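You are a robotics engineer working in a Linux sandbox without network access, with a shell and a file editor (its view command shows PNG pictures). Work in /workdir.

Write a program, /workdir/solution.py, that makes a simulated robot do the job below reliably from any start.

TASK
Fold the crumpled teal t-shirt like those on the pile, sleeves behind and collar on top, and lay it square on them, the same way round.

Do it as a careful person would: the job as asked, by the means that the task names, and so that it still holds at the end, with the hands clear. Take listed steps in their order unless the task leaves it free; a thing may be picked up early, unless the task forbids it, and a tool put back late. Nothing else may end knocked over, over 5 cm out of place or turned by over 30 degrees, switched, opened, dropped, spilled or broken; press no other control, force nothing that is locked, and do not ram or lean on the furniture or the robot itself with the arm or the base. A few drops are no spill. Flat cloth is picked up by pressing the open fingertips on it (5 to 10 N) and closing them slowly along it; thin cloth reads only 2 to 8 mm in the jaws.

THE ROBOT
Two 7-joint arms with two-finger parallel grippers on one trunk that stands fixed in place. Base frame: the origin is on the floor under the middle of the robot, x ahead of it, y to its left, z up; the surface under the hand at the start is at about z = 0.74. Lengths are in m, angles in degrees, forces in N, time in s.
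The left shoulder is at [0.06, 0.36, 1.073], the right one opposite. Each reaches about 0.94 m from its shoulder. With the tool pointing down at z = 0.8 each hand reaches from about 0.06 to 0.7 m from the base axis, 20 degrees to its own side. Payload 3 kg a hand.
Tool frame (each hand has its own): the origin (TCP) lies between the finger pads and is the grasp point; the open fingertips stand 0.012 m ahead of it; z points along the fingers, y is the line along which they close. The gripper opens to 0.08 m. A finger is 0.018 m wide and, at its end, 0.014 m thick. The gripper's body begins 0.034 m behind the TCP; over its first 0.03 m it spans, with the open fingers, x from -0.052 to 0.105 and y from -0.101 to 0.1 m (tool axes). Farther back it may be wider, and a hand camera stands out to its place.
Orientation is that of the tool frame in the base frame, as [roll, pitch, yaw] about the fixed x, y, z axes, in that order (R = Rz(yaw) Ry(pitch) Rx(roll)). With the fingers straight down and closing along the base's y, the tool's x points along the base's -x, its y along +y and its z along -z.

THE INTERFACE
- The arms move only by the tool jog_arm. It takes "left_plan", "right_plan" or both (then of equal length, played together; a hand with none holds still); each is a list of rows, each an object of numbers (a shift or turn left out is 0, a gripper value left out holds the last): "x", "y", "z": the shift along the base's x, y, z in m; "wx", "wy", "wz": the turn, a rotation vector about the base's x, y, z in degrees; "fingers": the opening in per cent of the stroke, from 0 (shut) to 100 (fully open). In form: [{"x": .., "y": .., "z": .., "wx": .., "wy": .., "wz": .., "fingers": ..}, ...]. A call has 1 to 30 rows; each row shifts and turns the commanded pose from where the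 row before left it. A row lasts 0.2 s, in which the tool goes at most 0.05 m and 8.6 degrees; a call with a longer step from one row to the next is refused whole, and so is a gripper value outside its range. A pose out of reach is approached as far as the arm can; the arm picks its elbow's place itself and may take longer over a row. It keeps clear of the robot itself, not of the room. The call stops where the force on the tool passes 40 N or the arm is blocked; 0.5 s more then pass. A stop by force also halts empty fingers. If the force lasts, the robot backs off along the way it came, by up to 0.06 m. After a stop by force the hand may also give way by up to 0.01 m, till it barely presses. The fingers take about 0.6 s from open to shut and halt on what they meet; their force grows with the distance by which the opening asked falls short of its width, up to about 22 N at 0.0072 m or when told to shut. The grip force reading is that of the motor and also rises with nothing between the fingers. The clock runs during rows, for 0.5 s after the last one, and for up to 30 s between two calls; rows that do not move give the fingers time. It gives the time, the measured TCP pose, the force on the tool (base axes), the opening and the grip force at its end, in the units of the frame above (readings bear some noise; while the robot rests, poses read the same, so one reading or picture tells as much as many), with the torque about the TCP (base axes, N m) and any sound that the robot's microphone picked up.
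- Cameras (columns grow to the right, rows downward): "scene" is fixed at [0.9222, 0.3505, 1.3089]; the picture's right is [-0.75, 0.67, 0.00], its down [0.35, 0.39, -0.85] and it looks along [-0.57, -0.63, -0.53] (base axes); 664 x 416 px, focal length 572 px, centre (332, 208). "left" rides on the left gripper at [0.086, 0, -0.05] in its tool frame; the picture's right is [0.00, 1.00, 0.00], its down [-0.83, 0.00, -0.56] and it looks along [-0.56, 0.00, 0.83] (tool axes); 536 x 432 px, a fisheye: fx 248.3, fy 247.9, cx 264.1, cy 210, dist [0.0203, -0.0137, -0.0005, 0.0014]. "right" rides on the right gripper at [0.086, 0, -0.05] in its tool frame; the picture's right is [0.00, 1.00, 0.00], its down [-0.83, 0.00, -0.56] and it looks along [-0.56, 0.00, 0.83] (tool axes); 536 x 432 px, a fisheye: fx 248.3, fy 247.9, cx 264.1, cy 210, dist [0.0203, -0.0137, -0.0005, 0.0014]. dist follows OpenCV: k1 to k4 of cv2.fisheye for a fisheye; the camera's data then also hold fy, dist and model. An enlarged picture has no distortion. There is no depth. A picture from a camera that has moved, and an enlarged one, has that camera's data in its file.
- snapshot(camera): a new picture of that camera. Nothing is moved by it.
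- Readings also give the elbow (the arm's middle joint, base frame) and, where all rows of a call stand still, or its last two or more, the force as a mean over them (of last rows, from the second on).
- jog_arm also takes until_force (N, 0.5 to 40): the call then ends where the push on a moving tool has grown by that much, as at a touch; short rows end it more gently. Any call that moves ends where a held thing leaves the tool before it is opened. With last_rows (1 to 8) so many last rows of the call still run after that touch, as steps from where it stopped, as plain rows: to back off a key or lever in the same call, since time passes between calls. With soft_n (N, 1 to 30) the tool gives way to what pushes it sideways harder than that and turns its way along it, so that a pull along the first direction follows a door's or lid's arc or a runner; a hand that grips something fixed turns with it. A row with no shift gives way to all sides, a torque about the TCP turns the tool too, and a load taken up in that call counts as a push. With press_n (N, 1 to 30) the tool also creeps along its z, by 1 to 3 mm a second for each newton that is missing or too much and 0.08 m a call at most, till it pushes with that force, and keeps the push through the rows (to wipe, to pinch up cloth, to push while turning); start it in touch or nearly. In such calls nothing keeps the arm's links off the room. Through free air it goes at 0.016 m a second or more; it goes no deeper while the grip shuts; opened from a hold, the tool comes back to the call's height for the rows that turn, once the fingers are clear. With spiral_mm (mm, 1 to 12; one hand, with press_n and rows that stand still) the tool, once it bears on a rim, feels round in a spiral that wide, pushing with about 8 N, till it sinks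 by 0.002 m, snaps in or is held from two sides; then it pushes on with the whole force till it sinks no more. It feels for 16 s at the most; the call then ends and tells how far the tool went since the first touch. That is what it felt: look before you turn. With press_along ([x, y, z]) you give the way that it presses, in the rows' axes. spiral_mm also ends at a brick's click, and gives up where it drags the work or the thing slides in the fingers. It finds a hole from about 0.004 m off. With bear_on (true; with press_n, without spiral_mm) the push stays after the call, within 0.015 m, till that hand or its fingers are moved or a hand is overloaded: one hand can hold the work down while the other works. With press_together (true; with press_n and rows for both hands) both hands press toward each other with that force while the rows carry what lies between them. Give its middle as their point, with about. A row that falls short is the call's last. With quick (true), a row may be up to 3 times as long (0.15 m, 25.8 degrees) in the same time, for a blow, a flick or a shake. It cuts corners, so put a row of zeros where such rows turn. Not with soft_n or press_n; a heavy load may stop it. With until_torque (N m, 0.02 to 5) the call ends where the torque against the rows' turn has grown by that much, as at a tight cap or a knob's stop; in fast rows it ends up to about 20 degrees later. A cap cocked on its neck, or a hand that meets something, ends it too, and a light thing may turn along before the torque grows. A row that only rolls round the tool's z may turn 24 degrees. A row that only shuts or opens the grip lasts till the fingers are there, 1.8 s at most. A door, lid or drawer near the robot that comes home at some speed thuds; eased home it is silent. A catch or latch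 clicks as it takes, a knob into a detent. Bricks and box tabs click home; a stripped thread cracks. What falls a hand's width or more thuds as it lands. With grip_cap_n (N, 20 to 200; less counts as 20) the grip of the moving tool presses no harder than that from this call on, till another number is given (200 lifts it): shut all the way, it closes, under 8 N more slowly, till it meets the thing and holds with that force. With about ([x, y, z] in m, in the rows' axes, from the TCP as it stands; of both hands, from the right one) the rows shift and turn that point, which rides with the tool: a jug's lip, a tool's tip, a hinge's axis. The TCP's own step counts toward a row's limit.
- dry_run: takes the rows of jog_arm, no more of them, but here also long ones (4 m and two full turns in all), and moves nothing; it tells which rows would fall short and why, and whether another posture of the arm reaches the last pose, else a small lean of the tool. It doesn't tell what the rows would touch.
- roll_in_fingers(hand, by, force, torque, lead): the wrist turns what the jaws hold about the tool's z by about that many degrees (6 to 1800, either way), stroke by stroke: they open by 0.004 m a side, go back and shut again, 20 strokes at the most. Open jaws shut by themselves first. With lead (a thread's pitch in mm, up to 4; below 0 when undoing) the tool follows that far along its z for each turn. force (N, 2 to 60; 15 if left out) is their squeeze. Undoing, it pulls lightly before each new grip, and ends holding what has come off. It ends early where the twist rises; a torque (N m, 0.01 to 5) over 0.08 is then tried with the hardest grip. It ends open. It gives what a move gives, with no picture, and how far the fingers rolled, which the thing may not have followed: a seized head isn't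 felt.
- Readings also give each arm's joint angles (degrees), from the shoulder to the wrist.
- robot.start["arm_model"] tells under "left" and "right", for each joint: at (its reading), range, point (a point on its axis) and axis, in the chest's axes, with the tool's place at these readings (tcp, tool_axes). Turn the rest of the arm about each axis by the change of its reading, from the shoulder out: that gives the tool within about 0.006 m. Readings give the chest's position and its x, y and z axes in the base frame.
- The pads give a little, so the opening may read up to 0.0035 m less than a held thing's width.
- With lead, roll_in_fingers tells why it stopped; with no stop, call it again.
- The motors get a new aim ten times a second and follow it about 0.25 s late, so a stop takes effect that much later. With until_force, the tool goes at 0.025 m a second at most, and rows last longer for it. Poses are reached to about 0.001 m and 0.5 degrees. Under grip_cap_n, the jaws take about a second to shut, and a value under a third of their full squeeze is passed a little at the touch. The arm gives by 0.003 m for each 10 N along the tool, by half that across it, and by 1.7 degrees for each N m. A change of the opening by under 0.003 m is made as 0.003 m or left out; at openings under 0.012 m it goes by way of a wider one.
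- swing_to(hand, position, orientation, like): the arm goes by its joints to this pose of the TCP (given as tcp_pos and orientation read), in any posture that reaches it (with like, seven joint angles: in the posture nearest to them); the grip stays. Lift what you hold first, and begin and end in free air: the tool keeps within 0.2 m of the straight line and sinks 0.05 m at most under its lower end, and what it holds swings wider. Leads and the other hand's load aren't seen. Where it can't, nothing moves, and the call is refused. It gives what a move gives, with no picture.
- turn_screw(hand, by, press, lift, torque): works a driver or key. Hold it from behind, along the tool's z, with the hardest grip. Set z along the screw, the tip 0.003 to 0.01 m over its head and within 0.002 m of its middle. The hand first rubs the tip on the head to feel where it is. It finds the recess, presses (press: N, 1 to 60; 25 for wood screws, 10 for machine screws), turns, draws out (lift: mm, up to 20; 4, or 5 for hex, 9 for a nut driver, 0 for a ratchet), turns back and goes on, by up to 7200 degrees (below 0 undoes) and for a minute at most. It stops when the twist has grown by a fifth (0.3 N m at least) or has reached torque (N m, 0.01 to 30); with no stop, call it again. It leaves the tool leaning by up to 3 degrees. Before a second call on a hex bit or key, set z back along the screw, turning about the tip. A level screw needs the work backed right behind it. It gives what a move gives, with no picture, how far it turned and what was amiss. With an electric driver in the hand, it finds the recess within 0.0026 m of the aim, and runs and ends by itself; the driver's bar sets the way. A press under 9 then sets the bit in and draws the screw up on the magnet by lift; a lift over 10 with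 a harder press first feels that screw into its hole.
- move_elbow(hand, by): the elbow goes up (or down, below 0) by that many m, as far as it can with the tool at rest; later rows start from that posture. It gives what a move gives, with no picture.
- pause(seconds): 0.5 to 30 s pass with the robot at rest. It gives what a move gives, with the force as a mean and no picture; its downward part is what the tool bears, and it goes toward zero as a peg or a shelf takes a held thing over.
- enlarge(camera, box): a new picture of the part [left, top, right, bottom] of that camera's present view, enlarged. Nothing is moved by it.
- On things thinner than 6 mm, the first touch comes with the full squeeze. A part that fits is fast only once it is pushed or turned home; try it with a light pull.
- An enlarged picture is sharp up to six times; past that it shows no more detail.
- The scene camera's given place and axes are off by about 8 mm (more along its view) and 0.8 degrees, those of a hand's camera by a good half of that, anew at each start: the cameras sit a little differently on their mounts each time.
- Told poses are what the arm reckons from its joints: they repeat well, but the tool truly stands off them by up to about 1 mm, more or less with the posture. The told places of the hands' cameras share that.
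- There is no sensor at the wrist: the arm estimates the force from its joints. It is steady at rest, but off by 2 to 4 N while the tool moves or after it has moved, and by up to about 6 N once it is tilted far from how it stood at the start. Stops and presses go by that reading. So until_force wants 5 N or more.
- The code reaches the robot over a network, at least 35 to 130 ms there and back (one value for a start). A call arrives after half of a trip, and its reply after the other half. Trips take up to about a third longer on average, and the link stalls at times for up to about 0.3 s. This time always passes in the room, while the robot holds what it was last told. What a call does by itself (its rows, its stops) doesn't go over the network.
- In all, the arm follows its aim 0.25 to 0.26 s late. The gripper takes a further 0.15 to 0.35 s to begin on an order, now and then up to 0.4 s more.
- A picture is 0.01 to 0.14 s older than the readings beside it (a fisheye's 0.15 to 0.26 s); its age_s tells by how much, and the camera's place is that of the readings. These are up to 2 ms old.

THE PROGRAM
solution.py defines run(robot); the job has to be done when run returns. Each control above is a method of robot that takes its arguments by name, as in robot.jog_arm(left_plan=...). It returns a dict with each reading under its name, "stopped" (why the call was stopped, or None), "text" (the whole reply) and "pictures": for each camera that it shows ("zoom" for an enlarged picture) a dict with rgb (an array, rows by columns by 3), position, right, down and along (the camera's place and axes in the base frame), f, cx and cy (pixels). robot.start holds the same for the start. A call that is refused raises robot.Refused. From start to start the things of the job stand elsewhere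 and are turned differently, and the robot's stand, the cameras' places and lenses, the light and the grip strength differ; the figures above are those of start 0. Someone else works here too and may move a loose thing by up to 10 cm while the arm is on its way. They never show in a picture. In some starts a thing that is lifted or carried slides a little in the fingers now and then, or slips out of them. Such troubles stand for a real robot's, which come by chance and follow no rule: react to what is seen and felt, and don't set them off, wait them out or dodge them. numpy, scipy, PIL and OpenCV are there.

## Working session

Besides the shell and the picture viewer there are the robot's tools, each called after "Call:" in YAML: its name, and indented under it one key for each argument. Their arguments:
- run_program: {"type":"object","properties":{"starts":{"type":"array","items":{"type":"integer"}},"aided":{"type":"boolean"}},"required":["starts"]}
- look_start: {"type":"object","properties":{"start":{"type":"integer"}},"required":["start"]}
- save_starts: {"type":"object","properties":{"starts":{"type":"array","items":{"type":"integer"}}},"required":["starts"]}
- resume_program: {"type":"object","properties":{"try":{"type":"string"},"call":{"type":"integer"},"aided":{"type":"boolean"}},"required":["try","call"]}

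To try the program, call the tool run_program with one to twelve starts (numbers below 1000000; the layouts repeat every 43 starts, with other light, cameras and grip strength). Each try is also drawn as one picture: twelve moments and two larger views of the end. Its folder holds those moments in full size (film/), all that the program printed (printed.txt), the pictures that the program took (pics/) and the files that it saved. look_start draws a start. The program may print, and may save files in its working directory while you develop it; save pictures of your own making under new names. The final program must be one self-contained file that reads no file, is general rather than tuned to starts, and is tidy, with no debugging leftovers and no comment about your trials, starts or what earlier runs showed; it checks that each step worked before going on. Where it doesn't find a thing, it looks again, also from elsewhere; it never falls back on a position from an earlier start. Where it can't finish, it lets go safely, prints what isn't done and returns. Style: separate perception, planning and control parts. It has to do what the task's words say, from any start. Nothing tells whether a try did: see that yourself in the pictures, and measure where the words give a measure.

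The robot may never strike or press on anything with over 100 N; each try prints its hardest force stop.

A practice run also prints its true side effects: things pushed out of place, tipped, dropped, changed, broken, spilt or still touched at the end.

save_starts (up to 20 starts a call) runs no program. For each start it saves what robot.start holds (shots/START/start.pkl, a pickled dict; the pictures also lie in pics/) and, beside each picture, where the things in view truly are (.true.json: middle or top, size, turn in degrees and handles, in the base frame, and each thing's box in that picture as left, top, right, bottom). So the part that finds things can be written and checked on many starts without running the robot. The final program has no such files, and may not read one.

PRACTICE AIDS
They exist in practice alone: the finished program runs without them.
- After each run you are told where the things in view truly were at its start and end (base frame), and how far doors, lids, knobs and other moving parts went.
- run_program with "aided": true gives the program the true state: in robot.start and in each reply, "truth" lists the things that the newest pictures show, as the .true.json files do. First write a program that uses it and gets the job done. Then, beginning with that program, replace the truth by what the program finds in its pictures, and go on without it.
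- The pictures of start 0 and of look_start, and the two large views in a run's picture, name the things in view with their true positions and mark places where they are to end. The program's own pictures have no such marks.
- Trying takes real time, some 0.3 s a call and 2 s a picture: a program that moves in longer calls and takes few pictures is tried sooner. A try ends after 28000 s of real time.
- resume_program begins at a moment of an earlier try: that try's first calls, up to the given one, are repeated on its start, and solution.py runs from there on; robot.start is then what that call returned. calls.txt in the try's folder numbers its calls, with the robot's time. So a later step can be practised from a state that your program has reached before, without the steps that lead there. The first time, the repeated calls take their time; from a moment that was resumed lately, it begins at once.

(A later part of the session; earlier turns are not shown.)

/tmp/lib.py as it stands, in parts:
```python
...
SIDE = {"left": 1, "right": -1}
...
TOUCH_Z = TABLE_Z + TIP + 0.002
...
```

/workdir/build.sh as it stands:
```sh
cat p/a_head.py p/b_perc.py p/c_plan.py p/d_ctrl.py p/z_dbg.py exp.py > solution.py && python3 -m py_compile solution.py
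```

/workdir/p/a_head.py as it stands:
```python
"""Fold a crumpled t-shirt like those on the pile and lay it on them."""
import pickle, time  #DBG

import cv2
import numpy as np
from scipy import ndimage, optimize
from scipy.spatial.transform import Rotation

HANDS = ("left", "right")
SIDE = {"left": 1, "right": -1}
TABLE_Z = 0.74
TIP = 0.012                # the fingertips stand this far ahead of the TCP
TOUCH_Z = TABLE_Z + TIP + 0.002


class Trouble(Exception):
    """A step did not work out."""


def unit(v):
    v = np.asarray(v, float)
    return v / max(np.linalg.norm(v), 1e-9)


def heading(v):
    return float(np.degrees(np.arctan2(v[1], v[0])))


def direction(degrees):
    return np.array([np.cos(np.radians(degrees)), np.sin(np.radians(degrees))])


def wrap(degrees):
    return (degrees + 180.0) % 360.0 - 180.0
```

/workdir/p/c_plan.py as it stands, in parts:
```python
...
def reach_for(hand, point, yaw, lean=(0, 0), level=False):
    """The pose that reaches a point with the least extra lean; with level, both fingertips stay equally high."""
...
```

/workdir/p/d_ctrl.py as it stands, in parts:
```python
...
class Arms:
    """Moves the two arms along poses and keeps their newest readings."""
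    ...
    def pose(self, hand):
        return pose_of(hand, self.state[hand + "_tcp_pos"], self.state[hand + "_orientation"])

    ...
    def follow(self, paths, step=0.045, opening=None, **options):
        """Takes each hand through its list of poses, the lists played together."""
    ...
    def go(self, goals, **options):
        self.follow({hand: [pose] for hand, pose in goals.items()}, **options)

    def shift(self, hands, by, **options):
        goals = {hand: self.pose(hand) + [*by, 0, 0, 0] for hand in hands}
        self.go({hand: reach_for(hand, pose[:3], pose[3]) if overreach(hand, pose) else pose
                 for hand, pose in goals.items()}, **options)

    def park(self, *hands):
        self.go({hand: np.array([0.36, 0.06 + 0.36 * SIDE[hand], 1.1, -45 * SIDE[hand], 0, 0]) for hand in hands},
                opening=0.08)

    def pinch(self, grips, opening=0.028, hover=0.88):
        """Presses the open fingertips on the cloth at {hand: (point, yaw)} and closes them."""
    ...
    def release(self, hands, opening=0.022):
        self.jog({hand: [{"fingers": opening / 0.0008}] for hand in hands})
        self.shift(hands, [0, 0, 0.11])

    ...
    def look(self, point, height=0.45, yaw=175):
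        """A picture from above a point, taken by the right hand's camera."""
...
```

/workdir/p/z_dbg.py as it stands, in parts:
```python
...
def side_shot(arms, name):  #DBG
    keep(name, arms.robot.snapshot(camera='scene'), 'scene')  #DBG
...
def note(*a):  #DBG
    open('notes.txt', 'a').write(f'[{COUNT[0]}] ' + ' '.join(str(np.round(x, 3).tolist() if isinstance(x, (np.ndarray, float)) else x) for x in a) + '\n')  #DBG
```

```bash
cd /workdir; cat p/c_plan.py p/d_ctrl.py p/z_dbg.py
```

```text
# ------------------------------------------------------------------ planning
# A pose is [x, y, z, yaw, lean x, lean y]: the fingers point down, turned by
# yaw, and then lean by so many degrees towards the base's x and y.

SHOULDER = {hand: np.array([0.06, 0.36 * SIDE[hand], 1.073]) for hand in HANDS}
ARM_SPAN, WRIST_OFFSET, HAND_LENGTH = (0.235, 0.708), 0.088, 0.207
FINGERS_DOWN = Rotation.from_euler("y", 180, degrees=True)


def rotation(pose):
    lean = Rotation.from_rotvec([pose[5], -pose[4], 0], degrees=True)
    return lean * Rotation.from_euler("z", pose[3], degrees=True) * FINGERS_DOWN


def pose_of(hand, position, orientation):
    turn = Rotation.from_euler("xyz", orientation, degrees=True)
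    fingers = turn.apply([0, 0, 1])
    lean = unit(fingers[:2]) * np.degrees(np.arccos(np.clip(-fingers[2], -1, 1)))
    upright = Rotation.from_rotvec([-lean[1], lean[0], 0], degrees=True) * turn
    middle = -45.0 * SIDE[hand]
    yaw = middle + wrap(heading(upright.apply([0, 1, 0])) - 90 - middle)
    return np.array([*position, yaw, *lean])


def overreach(hand, pose):
    """1 if a pose is too far for the arm, -1 if it is too near its shoulder, else 0."""
    fingers = rotation(pose).apply([0, 0, 1])
    arm = pose[:3] - HAND_LENGTH * fingers - SHOULDER[hand]
    along = arm @ fingers
    span = np.hypot(along, np.linalg.norm(arm - along * fingers) - WRIST_OFFSET)
    return int(span > ARM_SPAN[1]) - int(span < ARM_SPAN[0])


def reach_for(hand, point, yaw, lean=(0, 0), level=False):
    """The pose that reaches a point with the least extra lean; with level, both fingertips stay equally high."""
    pose = np.array([*point, yaw, *lean], float)
    away = unit((pose[:3] - SHOULDER[hand])[:2])
    if level and abs(away @ direction(yaw)) > 0.5:
        away = direction(yaw) * np.sign(away @ direction(yaw))
    away *= overreach(hand, pose)
    while overreach(hand, pose) and np.linalg.norm(pose[4:]) < 48:
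        pose[4:] += 2 * away
    return pose


def yaw_margin(hand, point, yaw):
    """Degrees left to the wrist's stop."""
    middle = heading(np.asarray(point)[:2] - SHOULDER[hand][:2]) - 45 * SIDE[hand]
    return min(164 - abs(yaw - middle), 175 - abs(yaw + 45 * SIDE[hand]))


def look_pose(point, height, yaw=175):
    """Pose of the right hand with its camera over a point and looking nearly straight down."""
    pose = np.array([0, 0, 0, yaw, *(-20 * direction(yaw))], float)
    camera = np.array([*(point + 0.02 * direction(yaw)), TABLE_Z + height])
    pose[:3] = camera - rotation(pose).apply([0.086, 0, -0.05])
    while overreach("right", pose):
        pose[:2] -= 0.01 * overreach("right", pose) * unit((pose[:3] - SHOULDER["right"])[:2])
    return pose


# ------------------------------------------------------------------- control

ROW_KEYS = ("x", "y", "z", "wx", "wy", "wz")


class Arms:
    """Moves the two arms along poses and keeps their newest readings."""

    def __init__(self, robot):
        self.robot = robot
        self.state = robot.start
        self.mount_error = np.zeros(6)

    def pose(self, hand):
        return pose_of(hand, self.state[hand + "_tcp_pos"], self.state[hand + "_orientation"])

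    def width(self, hand):
        return self.state[hand + "_grip_width"]

    def jog(self, plans, **options):
        self.state = self.robot.jog_arm(**{hand + "_plan": rows for hand, rows in plans.items()}, **options)
        log(self, options)  #DBG
        if self.state["stopped"] and "until_force" not in options:
            raise Trouble(self.state["stopped"])

    def follow(self, paths, step=0.045, opening=None, **options):
        """Takes each hand through its list of poses, the lists played together."""
        here = {hand: self.pose(hand) for hand in paths}
        plans = {hand: [] for hand in paths}
        for goals in zip(*paths.values()):
            moves = {hand: goal - here[hand] for hand, goal in zip(paths, goals)}
            count = max(int(np.ceil(max(np.linalg.norm(m[:3]) / step, np.linalg.norm(m[3:]) / 8.3, 1)))
                        for m in moves.values())
            for hand, move in moves.items():
                for _ in range(count):
                    after = here[hand] + move / count
                    turn = (rotation(after) * rotation(here[hand]).inv()).as_rotvec(degrees=True)
                    row = dict(zip(ROW_KEYS, map(float, [*move[:3] / count, *turn])))
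                    plans[hand].append(row if opening is None else dict(row, fingers=opening / 0.0008))
                    here[hand] = after
        for first in range(0, len(plans[hand]), 30):
            self.jog({hand: rows[first:first + 30] for hand, rows in plans.items()}, **options)
            if self.state["stopped"]:
                return
        for hand, goal in here.items():
            if np.linalg.norm((self.pose(hand) - goal)[:3]) > 0.015:
                raise Trouble(f"the {hand} arm fell short")

    def go(self, goals, **options):
        self.follow({hand: [pose] for hand, pose in goals.items()}, **options)

    def shift(self, hands, by, **options):
        goals = {hand: self.pose(hand) + [*by, 0, 0, 0] for hand in hands}
        self.go({hand: reach_for(hand, pose[:3], pose[3]) if overreach(hand, pose) else pose
                 for hand, pose in goals.items()}, **options)

    def park(self, *hands):
        self.go({hand: np.array([0.36, 0.06 + 0.36 * SIDE[hand], 1.1, -45 * SIDE[hand], 0, 0]) for hand in hands},
                opening=0.08)

    def pinch(self, grips, opening=0.028, hover=0.88):
        """Presses the open fingertips on the cloth at {hand: (point, yaw)} and closes them."""
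        for hand in sorted(grips, reverse=True):
            point, *stance = grips[hand]
            self.go({hand: reach_for(hand, [*point, hover], *stance, level=True)}, opening=opening)
        for z, step in ((TOUCH_Z + 0.035, 0.045), (TOUCH_Z + 0.007, 0.015)):
            self.go({hand: reach_for(hand, [*point, z], *stance, level=True) for hand, (point, *stance) in grips.items()},
                    step=step)
        self.jog({hand: [{}] * 4 + [{"fingers": 0}] for hand in grips}, press_n=7)
        note('  pinch', {h: (self.pose(h)[:3].round(3).tolist(), self.width(h)) for h in grips})  #DBG

    def check_hold(self, hands):
        for hand in hands:
            if self.width(hand) < 0.0008:
                raise Trouble(f"the {hand} hand holds no cloth")

    def release(self, hands, opening=0.022):
        self.jog({hand: [{"fingers": opening / 0.0008}] for hand in hands})
        self.shift(hands, [0, 0, 0.11])

    def shake(self, hands, axis, stroke=0.14, times=2):
        steps = [stroke / 2] + [-stroke, stroke] * times + [-stroke / 2]
        self.jog({hand: [{axis: s} for s in steps] for hand in hands}, quick=True)

    def look(self, point, height=0.45, yaw=175):
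        """A picture from above a point, taken by the right hand's camera."""
        self.go({"right": look_pose(np.asarray(point), height, yaw)}, opening=0.08)
        self.robot.pause(seconds=0.5)
        reply = self.robot.snapshot(camera="right")
        picture = remounted(reply["pictures"]["right"], self.mount_error)
        keep(None, dict(reply, pictures={'right': picture}), 'right')  #DBG
        return picture

T0 = time.time(); COUNT = [0]  #DBG
def log(arms, options):  #DBG
    l = arms.state  #DBG
    open('log.txt', 'a').write(f"t={l['time']} wall={time.time()-T0:.0f} {options} stop={l['stopped']} " + ' '.join(f"{h[0]}:{arms.pose(h).round(3).tolist()} w={l[h+'_grip_width']} g={l[h+'_finger_force']} F={l[h+'_wrist_force']}" for h in HANDS) + ' ' + ' | '.join(x for x in l['text'].split('\n') if not x.startswith(('time', 'left_', 'right_', 'chest')))[:400] + '\n')  #DBG
def keep(name, reply, cam):  #DBG
    COUNT[0] += name is None  #DBG
    pickle.dump(dict(reply['pictures'][cam], truth=reply.get('truth')), open(f'{name or COUNT[0]}.pkl', 'wb'))  #DBG
def side_shot(arms, name):  #DBG
    keep(name, arms.robot.snapshot(camera='scene'), 'scene')  #DBG
def truth(arms):  #DBG
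    for t in arms.state.get('truth') or []:  #DBG
        if t['name'] == 'teal t-shirt': return t  #DBG
def mark(*marks):  #DBG
    name = f'{COUNT[0]}.marks'  #DBG
    old = pickle.load(open(name, 'rb')) if name in MARKED else []  #DBG
    MARKED.add(name); pickle.dump(old + [np.array(m) for m in marks], open(name, 'wb'))  #DBG
MARKED = set()  #DBG
def note(*a):  #DBG
    open('notes.txt', 'a').write(f'[{COUNT[0]}] ' + ' '.join(str(np.round(x, 3).tolist() if isinstance(x, (np.ndarray, float)) else x) for x in a) + '\n')  #DBG
```

```bash
cd /workdir; cat exp_full.py; cat exp_t.py; cat v.sh; cat tools/m.py
```

```text
def shirt_mask(arms, pile, centre, height=0.45):
    arms.park('left')
    view = top_view(arms.look(centre, height), TABLE_Z + 0.005)
    return blobs(teal_mask(view) & (GRID[..., 1] > pile[1] + 0.098))[0]
def choose_yaw(hand, p, u, final):
    turn = wrap(final - heading(u))
    opts = [heading(u) + 90 + 180 * k for k in range(-3, 3)]
    y = max(opts, key=lambda y: min(yaw_margin(hand, p, y), yaw_margin(hand, [0.5, 0.15 * SIDE[hand]], y + turn)))
    return y, y + turn
def grip(mask, hand, p, final, inset=0.01):
    u, _ = tip_at(mask, p)
    y0, y1 = choose_yaw(hand, p, u, final)
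    return (p - inset * u, y0), y1
def two(arms, mask, pts, finals, xc, yc, drop, sense, x_end, name, shake=True):
    G = {h: grip(mask, h, pts[h], finals[h], 0.012) for h in HANDS}
    mark(*[g[0][0] for g in G.values()])
    arms.pinch({h: g[0] for h, g in G.items()})
    d = np.linalg.norm(G['left'][0][0] - G['right'][0][0]) - 0.01
    def at(x, z): return {h: reach_for(h, [x, yc + SIDE[h] * d / 2, z], G[h][1]) for h in HANDS}
    arms.shift(HANDS, [0, 0, 0.08])
    arms.go(at(xc, TABLE_Z + drop + 0.1))
    if shake:
        arms.shake(HANDS, 'z'); arms.shake(HANDS, 'x')
    x0 = x_end - sense * (drop + 0.04)
    while any(overreach(h, p) or np.linalg.norm(p[4:]) > 44 for h, p in at(x0, TABLE_Z + drop + 0.02).items()): x0 += 0.005 * sense
    note('lay from', x0, 'to', x_end)
    arms.go(at(x0, TABLE_Z + drop + 0.03))
    P = [at(x0 + (x_end - x0) * t, TABLE_Z + drop + 0.03 + (TOUCH_Z + 0.006 - TABLE_Z - drop - 0.03) * t) for t in (0.25, 0.5, 0.75, 1)]
    arms.follow({h: [p[h] for p in P] for h in HANDS})
    arms.release(HANDS)
class Frame:
    def __init__(s, view, mask):
        w = print_weight(view, mask); pr = weighted_middle(w)
        a, b = farthest(mask, [-1, 0.7]), farthest(mask, [-1, -0.7])
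        pts = GRID[mask]; x = pts[:, 0].min()
        s.origin = pts[(pts[:, 0] > x + 0.03) & (pts[:, 0] < x + 0.09)].mean(0)
        s.up = unit(pr - s.origin); s.left = np.array([-s.up[1], s.up[0]])
        s.uv = (pts - s.origin) @ np.array([s.left, s.up]).T
        s.print_v = (pr - s.origin) @ s.up
    def at(s, u, v): return s.origin + u * s.left + v * s.up
    def ends(s, u):
        v = s.uv[np.abs(s.uv[:, 0] - u) < 0.004, 1]; return v.min(), v.max()
    def sides(s, v):
        u = s.uv[np.abs(s.uv[:, 1] - v) < 0.004, 0]; return u.min(), u.max()
def fold_under(arms, grips, inward, lifts, over=0.0, opening=0.028):
    mark(*[g[0] for g in grips.values()])
    arms.pinch(grips, opening)
    def at(h, t, z): return reach_for(h, [*(grips[h][0] + t * inward), z], grips[h][1], level=True)
    arms.follow({h: [at(h, 0.75 * lifts[h] * k, TOUCH_Z + lifts[h] * k) for k in (0.5, 1)] + [at(h, 0.95 * lifts[h], TOUCH_Z + lifts[h])] for h in HANDS}, step=0.025)
    side_shot(arms, f's{COUNT[0]}')
    arms.follow({h: [at(h, 0.02, TOUCH_Z + 0.022), at(h, 0.006 - over, TOUCH_Z + 0.008)] for h in HANDS}, step=0.02)
    arms.jog({h: [{'fingers': 20}] for h in HANDS})
    arms.follow({h: [at(h, -0.015 - over, TOUCH_Z + 0.018), at(h, -0.02 - over, TOUCH_Z + 0.12)] for h in HANDS})
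def side_fold(arms, F, far, half):
    near = 'left' if far == 'right' else 'right'; u = SIDE[far] * half
    lo, hi = F.ends(u * 0.93); yaw = heading(F.up)
    arms.park(near)
    grips = {far: (F.at(u, hi - 0.014), yaw - 180 * SIDE[far]), near: (F.at(u, lo + 0.013), yaw)}
    fold_under(arms, grips, -SIDE[far] * F.left, {far: 0.125, near: 0.085})
    arms.park(near)
def hem_fold(arms, F, length):
    top = max(F.ends(u)[1] for u in (-0.05, -0.04, 0.04, 0.05)); v = top - length
    lo, hi = F.sides(v); yaw = heading(F.up); drop = v - F.ends(0)[0]
    note('hem', top, v, lo, hi, drop)
    grips = {'left': (F.at(hi - 0.014, v), yaw - 90), 'right': (F.at(lo + 0.014, v), yaw + 90)}
    fold_under(arms, grips, F.up, {h: drop + 0.005 for h in HANDS}, opening=0.032)
def see(arms, pile, centre):
    arms.park('left')
    view = top_view(arms.look(centre, 0.45), TABLE_Z + 0.005)
    mask = blobs(teal_mask(view) & (GRID[..., 1] > pile[1] + 0.098))[0]
    return Frame(view, mask)
def setup(arms):
    arms.park('left')
    z = TABLE_Z + 0.04
    found = find_pile(arms.look([0.58, -0.4], 0.5), z)
    pile = box_of(found[0])[0]
    pics, px = [], []
    for dy, h, yaw in ((0, 0.45, 175), (0.2, 0.42, 175), (0.2, 0.42, 0), (0, 0.42, 0)):
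        pic = arms.look(pile + [0, dy], h, yaw)
        found = find_pile(pic, z, pile)
        if found:
            m = weighted_middle(found[1]); pics.append(pic); px.append(project(pic, np.array([*m, z])))
    e, pt, r = calibrate(pics, px, [*m, z]); arms.mount_error = e
    pic = remounted(pics[0], e)
    pile, size, turn = box_of(find_pile(pic, pt[2] - 0.008, pile)[0])
    edge = front_edge(pic, pile) or pile[0] - 0.24
    note('cal', len(pics), e * 1000, pt, r, 'pile', pile, size, turn, 'edge', edge)
    return pile, edge
def main(robot):
    arms = Arms(robot)
    pile, edge = setup(arms)
    x0 = max(edge + 0.03, 0.34)
    mask = shirt_mask(arms, pile + [0, 0.02], pile + [0, 0.3], 0.42)
    mask = shirt_mask(arms, pile + [0, 0.02], GRID[mask].mean(0) - [0, 0.05], 0.35)
    rim = outline(mask); mid = GRID[mask].mean(0)
    p = max(rim[::3], key=lambda q: tip_at(mask, q)[1] * (q[1] < mid[1]))
    g, y1 = grip(mask, 'right', p, 90, 0.015); mark(g[0])
    arms.pinch({'right': g}, 0.034)
    x = x0 + 0.1; ye = pile[1] + 0.63
    arms.shift(['right'], [0, 0.03, 0.2])
    arms.go({'right': reach_for('right', [x, ye - 0.4, 1.28], y1)}); arms.check_hold(['right'])
    arms.go({'right': reach_for('right', [x, ye - 0.5, 1.22], y1)})
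    arms.go({'right': reach_for('right', [x, ye, 0.765], y1)})
    arms.release(['right'])
    mask = shirt_mask(arms, pile, [x, ye - 0.22])
    pts = {'left': farthest(mask, [0, 1]), 'right': farthest(mask, [0, -1])}
    yc = np.clip(pile[1] + 0.46, -0.15, 0.0)
    two(arms, mask, pts, {'left': 90, 'right': -90}, x0 + 0.12, yc, 0.27, -1, x0 + 0.04, 'c', shake=False)
    mask = shirt_mask(arms, pile, [x0 + 0.17, yc])
    pts = {'left': farthest(mask, [1, 0.4]), 'right': farthest(mask, [0, -1])}
    two(arms, mask, pts, {'left': 90, 'right': -90}, x0 + 0.1, yc, 0.32, 1, x0 + 0.33, 'd')
    mask = shirt_mask(arms, pile, [x0 + 0.18, yc])
    pts = {'left': farthest(mask, [-1, 0.7]), 'right': farthest(mask, [-1, -0.7])}
    xh = max(edge + 0.025, min(pile[0] - 0.07, 0.44))
    two(arms, mask, pts, {'left': 135, 'right': -135}, x0 + 0.17, 0, 0.43, -1, xh + 0.01, 'e')
    F = see(arms, pile, [xh + 0.22, 0]); side_fold(arms, F, 'right', 0.09)
    G = see(arms, pile, [xh + 0.22, 0])
    F.uv = (G.at(G.uv[:, :1], G.uv[:, 1:]) - F.origin) @ np.array([F.left, F.up]).T
    note('sides', [np.round(F.sides(v), 3).tolist() for v in (-0.03, 0.1, 0.2, 0.3)])
    side_fold(arms, F, 'left', 0.09)
    F = see(arms, pile, [xh + 0.22, 0])
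    note('sides', [np.round(F.sides(v), 3).tolist() for v in (-0.03, 0.1, 0.2, 0.3)])
    hem_fold(arms, F, 0.22)
    mask = shirt_mask(arms, pile, [xh + 0.3, 0], 0.35); note(box_of(mask))
def run(robot):
    try: main(robot)
    except Exception as e:
        import traceback; note(traceback.format_exc()); print(repr(e)[:100])
def shirt_mask(arms, pile, centre, height=0.45):
    arms.park('left')
    view = top_view(arms.look(centre, height), TABLE_Z + 0.005)
    return blobs(teal_mask(view) & (GRID[..., 1] > pile[1] + 0.098))[0]
def choose_yaw(hand, p, u, final):
    turn = wrap(final - heading(u))
    opts = [heading(u) + 90 + 180 * k for k in range(-3, 3)]
    y = max(opts, key=lambda y: min(yaw_margin(hand, p, y), yaw_margin(hand, [0.5, 0.15 * SIDE[hand]], y + turn)))
    return y, y + turn
def grip(mask, hand, p, final, inset=0.01):
    u, _ = tip_at(mask, p)
    y0, y1 = choose_yaw(hand, p, u, final)
    return (p - inset * u, y0), y1
def two(arms, mask, pts, finals, xc, yc, drop, sense, x_end, name, shake=True):
    G = {h: grip(mask, h, pts[h], finals[h], 0.012) for h in HANDS}
    mark(*[g[0][0] for g in G.values()])
    arms.pinch({h: g[0] for h, g in G.items()})
    d = np.linalg.norm(G['left'][0][0] - G['right'][0][0]) - 0.01
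    def at(x, z): return {h: reach_for(h, [x, yc + SIDE[h] * d / 2, z], G[h][1]) for h in HANDS}
    arms.shift(HANDS, [0, 0, 0.08])
    arms.go(at(xc, TABLE_Z + drop + 0.1))
    if shake:
        arms.shake(HANDS, 'z'); arms.shake(HANDS, 'x')
    x0 = x_end - sense * (drop + 0.04)
    while any(overreach(h, p) or np.linalg.norm(p[4:]) > 44 for h, p in at(x0, TABLE_Z + drop + 0.02).items()): x0 += 0.005 * sense
    note('lay from', x0, 'to', x_end)
    arms.go(at(x0, TABLE_Z + drop + 0.03))
    P = [at(x0 + (x_end - x0) * t, TABLE_Z + drop + 0.03 + (TOUCH_Z + 0.006 - TABLE_Z - drop - 0.03) * t) for t in (0.25, 0.5, 0.75, 1)]
    arms.follow({h: [p[h] for p in P] for h in HANDS})
    arms.release(HANDS)
class Frame:
    def __init__(s, view, mask):
        w = print_weight(view, mask); pr = weighted_middle(w)
        a, b = farthest(mask, [-1, 0.7]), farthest(mask, [-1, -0.7])
        pts = GRID[mask]; x = pts[:, 0].min()
        s.origin = pts[(pts[:, 0] > x + 0.03) & (pts[:, 0] < x + 0.09)].mean(0)
        s.up = unit(pr - s.origin); s.left = np.array([-s.up[1], s.up[0]])
        s.uv = (pts - s.origin) @ np.array([s.left, s.up]).T
        s.print_v = (pr - s.origin) @ s.up
    def at(s, u, v): return s.origin + u * s.left + v * s.up
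    def ends(s, u):
        v = s.uv[np.abs(s.uv[:, 0] - u) < 0.004, 1]; return v.min(), v.max()
    def sides(s, v):
        u = s.uv[np.abs(s.uv[:, 1] - v) < 0.004, 0]; return u.min(), u.max()
def fold_under(arms, grips, inward, lifts, over=0.0, opening=0.028):
    mark(*[g[0] for g in grips.values()])
    arms.pinch(grips, opening)
    def at(h, t, z): return reach_for(h, [*(grips[h][0] + t * inward), z], grips[h][1], level=True)
    arms.follow({h: [at(h, 0.75 * lifts[h] * k, TOUCH_Z + lifts[h] * k) for k in (0.5, 1)] + [at(h, 0.95 * lifts[h], TOUCH_Z + lifts[h])] for h in HANDS}, step=0.025)
    side_shot(arms, f's{COUNT[0]}')
    arms.follow({h: [at(h, 0.02, TOUCH_Z + 0.022), at(h, 0.006 - over, TOUCH_Z + 0.008)] for h in HANDS}, step=0.02)
    arms.jog({h: [{'fingers': 20}] for h in HANDS})
    arms.follow({h: [at(h, -0.015 - over, TOUCH_Z + 0.018), at(h, -0.02 - over, TOUCH_Z + 0.12)] for h in HANDS})
def side_fold(arms, F, far, half):
    near = 'left' if far == 'right' else 'right'; u = SIDE[far] * half
    lo, hi = F.ends(u * 0.93); yaw = heading(F.up)
    arms.park(near)
    grips = {far: (F.at(u, hi - 0.014), yaw - 180 * SIDE[far]), near: (F.at(u, lo + 0.013), yaw)}
    fold_under(arms, grips, -SIDE[far] * F.left, {far: 0.125, near: 0.085})
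    arms.park(near)
def hem_fold(arms, F, length):
    top = max(F.ends(u)[1] for u in (-0.05, -0.04, 0.04, 0.05)); v = top - length
    lo, hi = F.sides(v); yaw = heading(F.up); drop = v - F.ends(0)[0]
    note('hem', top, v, lo, hi, drop)
    grips = {'left': (F.at(hi - 0.014, v), yaw - 90), 'right': (F.at(lo + 0.014, v), yaw + 90)}
    fold_under(arms, grips, F.up, {h: drop + 0.005 for h in HANDS}, opening=0.032)
def see(arms, pile, centre):
    arms.park('left')
    view = top_view(arms.look(centre, 0.45), TABLE_Z + 0.005)
    mask = blobs(teal_mask(view) & (GRID[..., 1] > pile[1] + 0.098))[0]
    return Frame(view, mask)
def setup(arms):
    arms.park('left')
    z = TABLE_Z + 0.04
    found = find_pile(arms.look([0.58, -0.4], 0.5), z)
    pile = box_of(found[0])[0]
    pics, px = [], []
    for dy, h, yaw in ((0, 0.45, 175), (0.2, 0.42, 175), (0.2, 0.42, 0), (0, 0.42, 0)):
        pic = arms.look(pile + [0, dy], h, yaw)
        found = find_pile(pic, z, pile)
        if found:
            m = weighted_middle(found[1]); pics.append(pic); px.append(project(pic, np.array([*m, z])))
    e, pt, r = calibrate(pics, px, [*m, z]); arms.mount_error = e
    pic = remounted(pics[0], e)
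    pile, size, turn = box_of(find_pile(pic, pt[2] - 0.008, pile)[0])
    edge = front_edge(pic, pile) or pile[0] - 0.24
    note('cal', len(pics), e * 1000, pt, r, 'pile', pile, size, turn, 'edge', edge)
    return pile, edge

def hem2(arms, F, length, inset, slack, extra, over, step):
    top = max(F.ends(u)[1] for u in (-0.05, -0.04, 0.04, 0.05)); v = top - length
    lo, hi = F.sides(v); yaw = heading(F.up); drop = v - F.ends(0)[0]
    grips = {'left': (F.at(hi - inset, v), yaw - 90, (0, -14)), 'right': (F.at(lo + inset, v), yaw + 90, (0, 14))}
    arms.pinch(grips, 0.032)
    def at(h, t, z, s=0): return reach_for(h, [*(grips[h][0] + t * F.up - s * SIDE[h] * F.left), z], *grips[h][1:], level=True)
    H = drop + extra
    arms.follow({h: [at(h, 0.75 * H * k, TOUCH_Z + H * k * 0.9, slack * k) for k in (0.5, 1)] + [at(h, H + over, TOUCH_Z + H, slack), at(h, 0.5 * H, TOUCH_Z + 0.52 * H, slack * 0.5), at(h, 0.02, TOUCH_Z + 0.04), at(h, 0.0, TOUCH_Z + 0.012)] for h in HANDS}, step=step)
    arms.jog({h: [{'fingers': 20}] for h in HANDS})
    arms.follow({h: [at(h, -0.02, TOUCH_Z + 0.022), at(h, -0.025, TOUCH_Z + 0.12)] for h in HANDS})
    t = truth_now(arms); print(t['top_z'])
def truth_now(arms):
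    return [t for t in arms.robot.snapshot(camera='right')['truth'] if t['name'] == 'teal t-shirt'][0]
def main(robot):
    arms = Arms(robot); arms.mount_error = np.array([6.232, 2.406, 0.732, 3.647, -7.16, 1.267]) / 1000; pile = np.array([0.5, -0.397])
    F = see(arms, pile, [0.65, 0])
    hem2(arms, F, 0.225, PARAMS)
    mask = shirt_mask(arms, pile, [0.76, 0], 0.35)
def run(robot):
    try: main(robot)
    except Exception as e:
        import traceback; note(traceback.format_exc()); print(repr(e)[:100])
sed "s/PARAMS/$1/" exp_t.py > exp.py; sh build.sh
import sys,pickle,glob,cv2,numpy as np,os
sys.path.insert(0,'tools')
from geo import *
# m.py run[:s1,s2] size name... : montage; names with a leading @ are drawn as top views round the shirt; rows = starts
run,_,only=sys.argv[1].partition(':')
runs=sorted(glob.glob(f'runs/{int(run):03d}_*'),key=lambda r:int(r.split('start')[1]))
if only: runs=[r for r in runs if r.split('start')[1] in only.split(',')]
S=int(sys.argv[2]);ims=[];HALF=float(os.environ.get('HALF',0.3))
def teal(v):
    r,g,b=v.astype(float).transpose(2,0,1); return (g-r>0.22*g+2)&(b-r>0.15*b)&(b<1.35*g)
for r in runs:
    for n in sys.argv[3:]:
        fs=sorted(glob.glob(f'{r}/{n.lstrip("@^")}.pkl'),key=os.path.getmtime) or [None]
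        for f in fs:
            im=np.zeros((S,S,3),np.uint8)
            if f:
                pic=pickle.load(open(f,'rb'))
                if n[0] in '@^':
                    z=0.745 if n[0]=='@' else 0.795
                    t=[t for t in (pic.get('truth') or []) if t['name']=='teal t-shirt']
                    c=pic.get('centre') if pic.get('centre') is not None else np.round(t[0]['centre'],2) if t else np.round(pic['position'],2)
                    x1,y1=c[0]+HALF,c[1]+HALF; res=2*HALF/S
                    a=top(pic,z,x1-2*HALF,x1,y1-2*HALF,y1,res)[:S,:S,::-1]
                    im[:a.shape[0],:a.shape[1]]=np.clip(a*(225/max(np.percentile(a.max(2),90),60)),0,255)
                    px=lambda p:(int((y1-p[1])/res),int((x1-p[0])/res))
                    if t and not os.environ.get('NOT'):
                        for k,p in enumerate(t[0]['own_corners']+[t[0]['neck']]):
                            q=px(p); cv2.circle(im,q,2,(0,0,255),1); cv2.putText(im,['H0','H1','S1','S0','N'][k],(q[0]+4,q[1]),0,0.35,(0,0,255),1)
                    mk=f[:-4]+'.marks'
                    if os.path.exists(mk):
                        for m in pickle.load(open(mk,'rb')):
                            m=np.array(m,float).reshape(-1,2)
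                            if len(m)==1: cv2.drawMarker(im,px(m[0]),(0,255,255),cv2.MARKER_CROSS,8)
                            else: cv2.polylines(im,[np.array([px(q) for q in m])],len(m)>2,(255,0,255),1)
                else:
                    a=pic['rgb'][:,:,::-1]; k=S/max(a.shape[:2]); a=cv2.resize(a,None,fx=k,fy=k,interpolation=cv2.INTER_AREA)[:S,:S]
                    im[:a.shape[0],:a.shape[1]]=np.clip(a*1.3,0,255)
            cv2.putText(im,r.split('start')[1]+' '+(os.path.basename(f)[:-4] if f else ''),(4,14),0,0.5,(255,0,0),1); ims.append(im)
n=int(os.environ.get('COLS',min(len(ims),1980//S)))
while len(ims)%n: ims.append(ims[0]*0)
cv2.imwrite('view/a.png',np.vstack([np.hstack(ims[i:i+n]) for i in range(0,len(ims),n)]))
```

```bash
cd /workdir; ls runs/032*; ls runs/026_start2; COLS=5 HALF=0.33 python3 tools/m.py 26:2 380 @6 @8 @9 @10 @11 @12 @13 @14; cp view/a.png view/b.png; HALF=0.2 python3 tools/m.py 32 500 ^2
```

```text
1.pkl
2.pkl
calls.txt
film
film.png
log.txt
notes.txt
pics
printed.txt
solution.py
1.pkl
10.marks
10.pkl
11.marks
11.pkl
12.marks
12.pkl
13.marks
13.pkl
14.pkl
2.pkl
3.pkl
4.pkl
5.pkl
6.pkl
7.marks
7.pkl
8.marks
8.pkl
9.marks
9.pkl
calls.txt
film
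film.png
log.txt
notes.txt
pics
printed.txt
s11.pkl
s12.pkl
s13.pkl
solution.py
```

View /workdir/view/b.png

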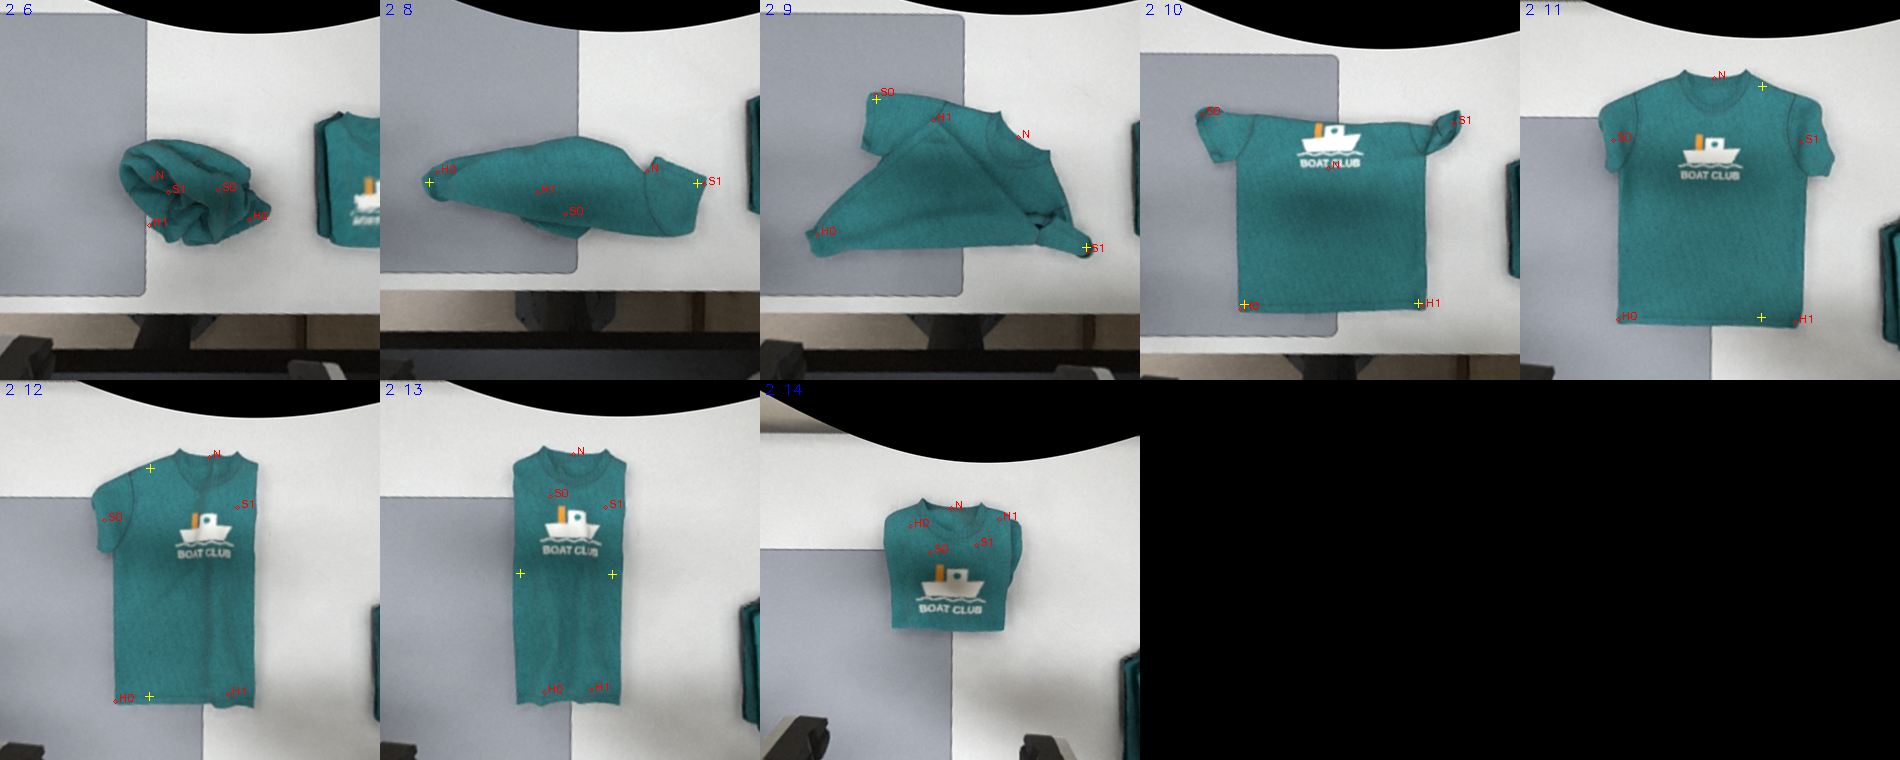

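View /workdir/view/a.png

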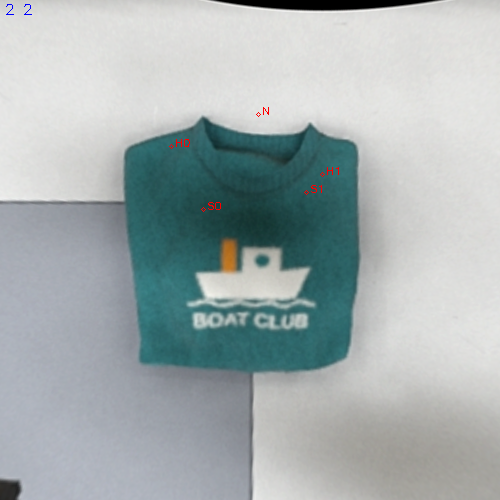

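View /workdir/start0/pics/000_scene.png

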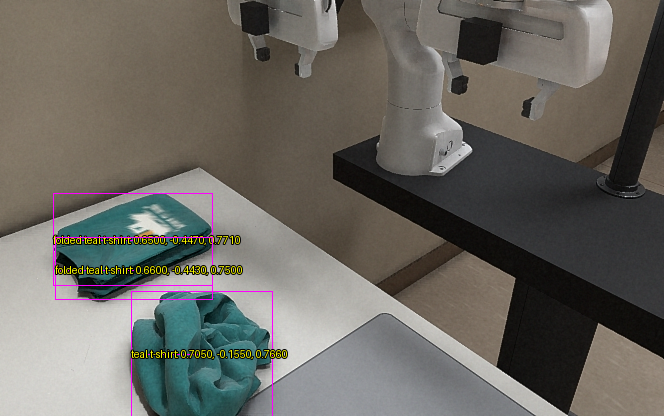

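```bash
cd /workdir; head -3 runs/032*/calls.txt | cut -c1-200; tail -8 runs/032*/calls.txt | cut -c1-200; wc -l runs/032*/calls.txt; cat runs/032*/notes.txt; cat runs/026_start2/notes.txt | head -3; python3 -c "
import pickle
p=pickle.load(open('runs/032_start2/2.pkl','rb'))
for t in p['truth']: print(t)
"
```

```text
1 2.4 s jog_arm
2 7.5 s jog_arm
3 8.5 s pause
129 266.9 s jog_arm
130 268.1 s jog_arm
131 269.6 s jog_arm
132 269.7 s snapshot
133 272.6 s jog_arm
134 275.5 s jog_arm
135 276.6 s pause
136 276.7 s snapshot
136 runs/032_start2/calls.txt
[1]   pinch {'left': ([0.648, 0.055, 0.756], 0.0034), 'right': ([0.646, -0.066, 0.757], 0.0039)}
[5] cal 4 [6.232, 2.406, 0.732, 3.647, -7.16, 1.267] [0.462, -0.394, 0.786] 0.353 pile [0.498, -0.397] [0.22, 0.182] 1.169 edge 0.263
[7]   pinch {'right': ([0.448, -0.212, 0.758], 0.0029)}
[8]   pinch {'left': ([0.454, 0.244, 0.757], 0.0029), 'right': ([0.453, -0.222, 0.755], 0.0021)}
{'name': 'teal t-shirt', 'centre': [0.74, -0.006, 0.757], 'corners': [[0.638, 0.088, 0.748], [0.645, -0.097, 0.752], [0.833, -0.106, 0.75], [0.831, 0.1, 0.757]], 'top_z': 0.784, 'own_corners': [[0.823, 0.053, 0.754], [0.8, -0.068, 0.748], [0.786, -0.055, 0.763], [0.772, 0.027, 0.749]], 'lies_open': 0.29, 'neck': [0.848, -0.017, 0.742]}
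```

```bash
cd /workdir; cat > exp.py <<'EOF'
def main(robot):
    arms = Arms(robot); arms.mount_error = np.array([6.232, 2.406, 0.732, 3.647, -7.16, 1.267]) / 1000; pile = np.array([0.498, -0.397])
    g = np.array([0.642 + 0.012, -0.005])
    arms.pinch({'right': (g, 90)}, 0.06)
    P = lambda x, y, z: {'right': reach_for('right', [x, y, z], 90)}
    arms.follow({'right': [P(g[0] + 0.2 * k, g[1], TOUCH_Z + 0.2 * k)['right'] for k in (0.3, 0.6, 0.9)]}, step=0.025)
    arms.go(P(0.7, -0.1, 1.06)); side_shot(arms, 's1')
    arms.go(P(0.62, pile[1], 1.06)); side_shot(arms, 's2')
    arms.go(P(0.62, pile[1], 1.0))
    arms.go(P(0.40, pile[1], 0.81), step=0.02); side_shot(arms, 's3')
    arms.release(['right'], 0.03)
    arms.look(pile, 0.4)
def run(robot):
    try: main(robot)
    except Exception as e:
        import traceback; note(traceback.format_exc()); print(repr(e)[:100])
EOF
sh build.sh
```

```text
(no output)
```

Call:
resume_program:
  try: "runs/032_start2"
  call: 136
  aided: true

```text
start 2: the program ran to its end; ended at 307 s after 17 calls; force stops 0; side effects: none; picture: runs/033_start2/film.png
truly, at the start (base frame, m): teal t-shirt middle [0.484, -0.093, 0.766], its own corners (two of the hem, then the upper outer ends) [[0.429, -0.194, 0.742], [0.418, -0.02, 0.747], [0.475, -0.052, 0.741], [0.479, -0.139, 0.741]], the middle of its top edge [0.5, -0.024, 0.751], 22% lying open; folded teal t-shirt middle [0.5, -0.397, 0.771], turned -89.0 degrees; folded teal t-shirt middle [0.51, -0.393, 0.75], turned -91.0 degrees
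truly, at the end (base frame, m): teal t-shirt middle [0.491, -0.406, 0.8], its own corners (two of the hem, then the upper outer ends) [[0.564, -0.385, 0.785], [0.563, -0.4, 0.787], [0.549, -0.429, 0.789], [0.54, -0.394, 0.815]], the middle of its top edge [0.591, -0.456, 0.787], 25% lying open; folded teal t-shirt middle [0.5, -0.397, 0.771], turned -89.0 degrees; folded teal t-shirt middle [0.51, -0.393, 0.75], turned -91.0 degrees
```

```bash
cd /workdir; HALF=0.2 COLS=4 python3 tools/m.py 33 450 s1 s2 s3 ^1
```

```text
(no output)
```

View /workdir/view/a.png

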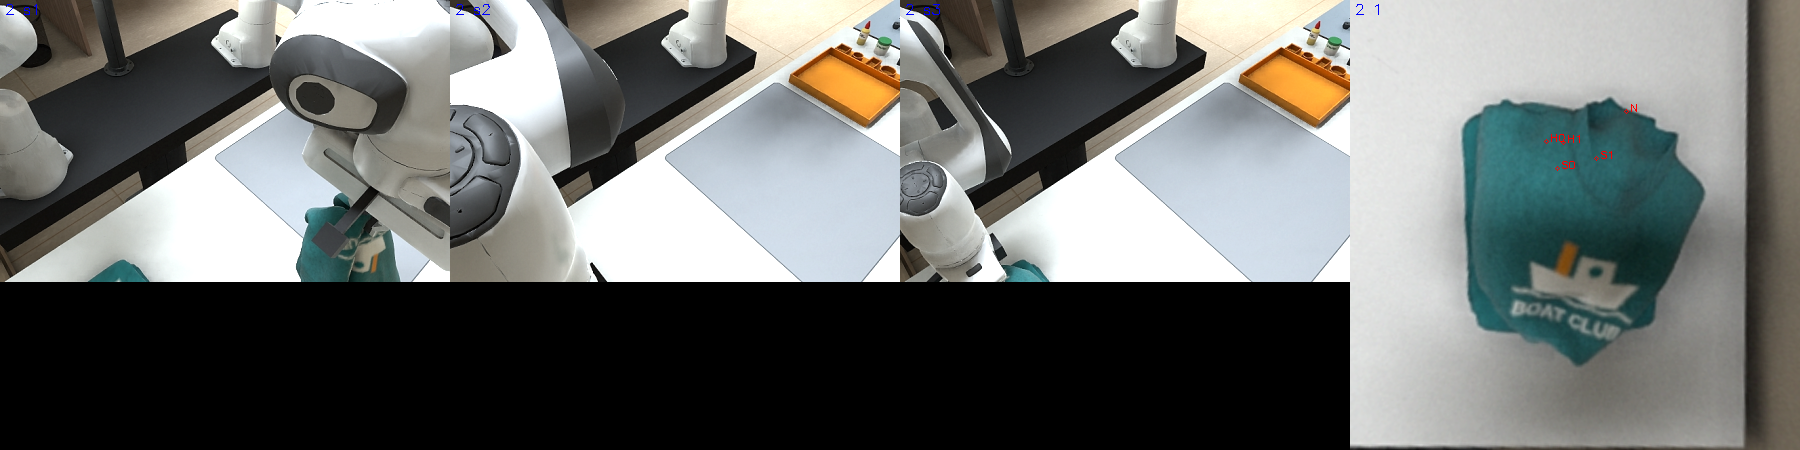

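```bash
cd /workdir; cat runs/033*/notes.txt; ls -d runs/02[4-6]*; for r in runs/026_start10 runs/026_start13 runs/026_start27; do echo $r; tail -3 $r/log.txt | cut -c1-700; done; grep -n "elbow" runs/026_start2/log.txt | head -2 | cut -c1-300
```

```text
[0]   pinch {'right': ([0.656, -0.004, 0.758], 0.0049)}
runs/024_start2
runs/025_start10
runs/025_start13
runs/025_start2
runs/025_start20
runs/025_start27
runs/025_start34
runs/026_start10
runs/026_start13
runs/026_start2
runs/026_start20
runs/026_start27
runs/026_start10
t=194.3 wall=493 {} stop=None l:[0.36, 0.42, 1.1, -45.1, 0.284, 0.424] w=0.08 g=0.1 F=[1.8, 0.6, 0.4] r:[0.576, 0.006, 1.113, 175.018, 20.232, -1.668] w=0.08 g=0.1 F=[-1.0, 1.4, 0.7] left joints allow a turn about the tool's z of: [210.0, -230.0]
t=197.5 wall=494 {} stop=None l:[0.36, 0.42, 1.1, -45.1, 0.284, 0.424] w=0.08 g=0.0 F=[-0.4, 2.0, 1.4] r:[0.848, -0.08, 0.881, 181.263, 13.903, 0.012] w=0.0279 g=0.2 F=[0.0, 0.4, -1.8] right joints allow a turn about the tool's z of: [290.0, -50.0]
t=201.6 wall=496 {} stop=None l:[0.443, -0.067, 0.892, -0.6, -0.002, -0.2] w=0.0283 g=0.1 F=[0.3, 0.6, 1.4] r:[0.848, -0.081, 0.881, 181.263, 13.903, 0.012] w=0.0279 g=0.0 F=[0.4, 0.5, -1.5] left hand out of reach, approached as far as the arm can: row 13 (row 13: the arm would meet the other arm; short by 0.027 m and 2.0 degrees) | left joints allow a turn about the tool's z of: [290.0, -70.0]
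runs/026_start13
t=178.7 wall=477 {} stop=None l:[0.498, 0.184, 0.869, -135.101, 0.495, -0.072] w=0.0224 g=0.1 F=[1.2, -0.5, -0.3] r:[0.499, -0.184, 0.869, 134.9, 0.142, 0.141] w=0.0218 g=0.1 F=[-0.1, 0.0, -0.6] left joints allow a turn about the tool's z of: [90.0, -270.0] | right joints allow a turn about the tool's z of: [240.0, -100.0]
t=182.2 wall=480 {} stop=None l:[0.362, 0.42, 1.1, -45.1, 0.212, -0.213] w=0.08 g=0.0 F=[-0.3, -1.6, -2.3] r:[0.499, -0.184, 0.869, 134.9, 0.071, 0.071] w=0.0218 g=0.1 F=[0.1, -0.5, -0.3] left joints allow a turn about the tool's z of: [210.0, -230.0]
t=184.4 wall=481 {} stop=None l:[0.361, 0.42, 1.1, -45.1, 0.141, -0.142] w=0.08 g=0.0 F=[0.7, 0.4, -1.8] r:[0.624, 0.008, 1.113, 175.247, 19.907, -1.944] w=0.0796 g=0.1 F=[-0.8, -0.3, 0.1] right joints allow a turn about the tool's z of: [250.0, -80.0]
runs/026_start27
t=186.7 wall=500 {} stop=None l:[0.361, 0.42, 1.101, -44.9, -0.283, 0.141] w=0.0799 g=0.1 F=[0.7, 0.0, -0.9] r:[0.513, 0.007, 1.114, 174.918, 20.129, -1.694] w=0.0799 g=0.0 F=[-0.1, -1.0, 0.5] left joints allow a turn about the tool's z of: [210.0, -230.0]
t=190.5 wall=502 {} stop=None l:[0.361, 0.42, 1.101, -44.9, -0.283, 0.141] w=0.0799 g=0.0 F=[-0.5, 0.2, -1.0] r:[0.433, 0.199, 0.88, -68.2, -0.093, -0.037] w=0.0284 g=0.0 F=[0.1, -0.8, 1.0] right joints allow a turn about the tool's z of: [360.0, 0.0]
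t=192.4 wall=504 {} stop=None l:[0.401, 0.31, 1.062, -17.9, -0.095, 0.031] w=0.0284 g=0.0 F=[-0.8, 0.5, -1.1] r:[0.433, 0.199, 0.88, -68.3, -0.0, -0.0] w=0.0284 g=0.1 F=[0.7, -0.7, 0.1] left hand out of reach, approached as far as the arm can: row 4 (row 4: the arm would meet the other arm; short by 0.027 m and 6.0 degrees) | left joints allow a turn about the tool's z of: [110.0, 0.0]
```

```bash
cd /workdir; python3 -c "
import pickle
s=pickle.load(open('shots/0/start.pkl','rb'))
import json
print(json.dumps(s['arm_model']['right'])[:2000])
"; ls tools src
```

```text
{"at": [6.08, -26.65, 4.55, 147.41, 2.37, 59.25, 8.91], "range": [[-164.0, 164.0], [-99.0, 99.0], [-164.0, 164.0], [6.0, 174.0], [-164.0, 164.0], [-33.0, 179.0], [-209.0, 119.0]], "point": [[0.06, -0.36, 0.0], [0.06, -0.36, 0.0], [-0.081, -0.375, 0.2824], [-0.0086, -0.3607, 0.3193], [0.3584, -0.2996, 0.1935], [0.3584, -0.2996, 0.1935], [0.4453, -0.2859, 0.0864]], "axis": [[0.0, 0.0, 1.0], [-0.106, 0.9944, 0.0], [-0.4461, -0.0476, 0.8937], [-0.1761, 0.9837, -0.0356], [0.8485, 0.1334, -0.5121], [-0.1554, 0.9879, -0.0001], [-0.0008, -0.0002, -1.0]], "slides": [false, false, false, false, false, false, false], "tcp": [0.4452, -0.286, -0.0136], "tool_axes": [[-1.0, -0.0004, 0.0008], [-0.0004, 1.0, -0.0002], [-0.0008, -0.0002, -1.0]]}
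src:
dev.py

tools:
an.py
both.sh
geo.py
m.py
mont.py
ms.py
show.py
tv.py
```

```bash
cd /workdir; cat > exp.py <<'EOF'
def trial(arms, far, xh, yc, mode):
    near = 'left' if far == 'right' else 'right'; s = SIDE[far]
    y = yc + s * 0.09
    arms.park('left', 'right')
    F = ([xh + 0.395, y], -180 * s)
    N = {'plain': ([xh + 0.013, y], 0, (0, 0)), 'fwd': ([xh + 0.013, y], 180 * s, (25, 0)), 'fwd0': ([xh + 0.013, y], 0, (18, 0)),
         'side': ([xh + 0.013, y], 90 * s, (0, 25 * s)), 'elbow': ([xh + 0.013, y], 0, (0, 0))}[mode]
    out = []
    try:
        arms.go({far: reach_for(far, [*F[0], 0.86], F[1], level=True)}, opening=0.028)
        out.append(('elbow', arms.state[far + '_elbow']))
        if mode == 'elbow':
            arms.state = arms.robot.move_elbow(hand=far, by=-0.08); out.append(arms.state[far + '_elbow'])
        arms.go({near: reach_for(near, [*(N[0] - np.array([0, 0.1 * s])), 0.86], *N[1:], level=True)}, opening=0.028)
        p = reach_for(near, [*(N[0] + np.array([0, 0.1 * s])), 0.86], *N[1:], level=True)
        try: arms.go({near: p})
        except Trouble: pass
        out.append(('margin', round((arms.pose(near)[1] - y) * s, 3), arms.state[far + '_elbow'], arms.state[near + '_elbow']))
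        arms.shift([near], [0, -0.15 * s, 0.05])
    except Trouble as e:
        out.append(repr(e))
    note(far, xh, yc, mode, out)
def run(robot):
    arms = Arms(robot)
    for far in ('right', 'left'):
        for xh in (0.37, 0.485):
            for mode in ('plain', 'fwd', 'fwd0', 'side', 'elbow'):
                try: trial(arms, far, xh, 0, mode)
                except Exception as e: note(repr(e))
EOF
sh build.sh
```

```text
(no output)
```

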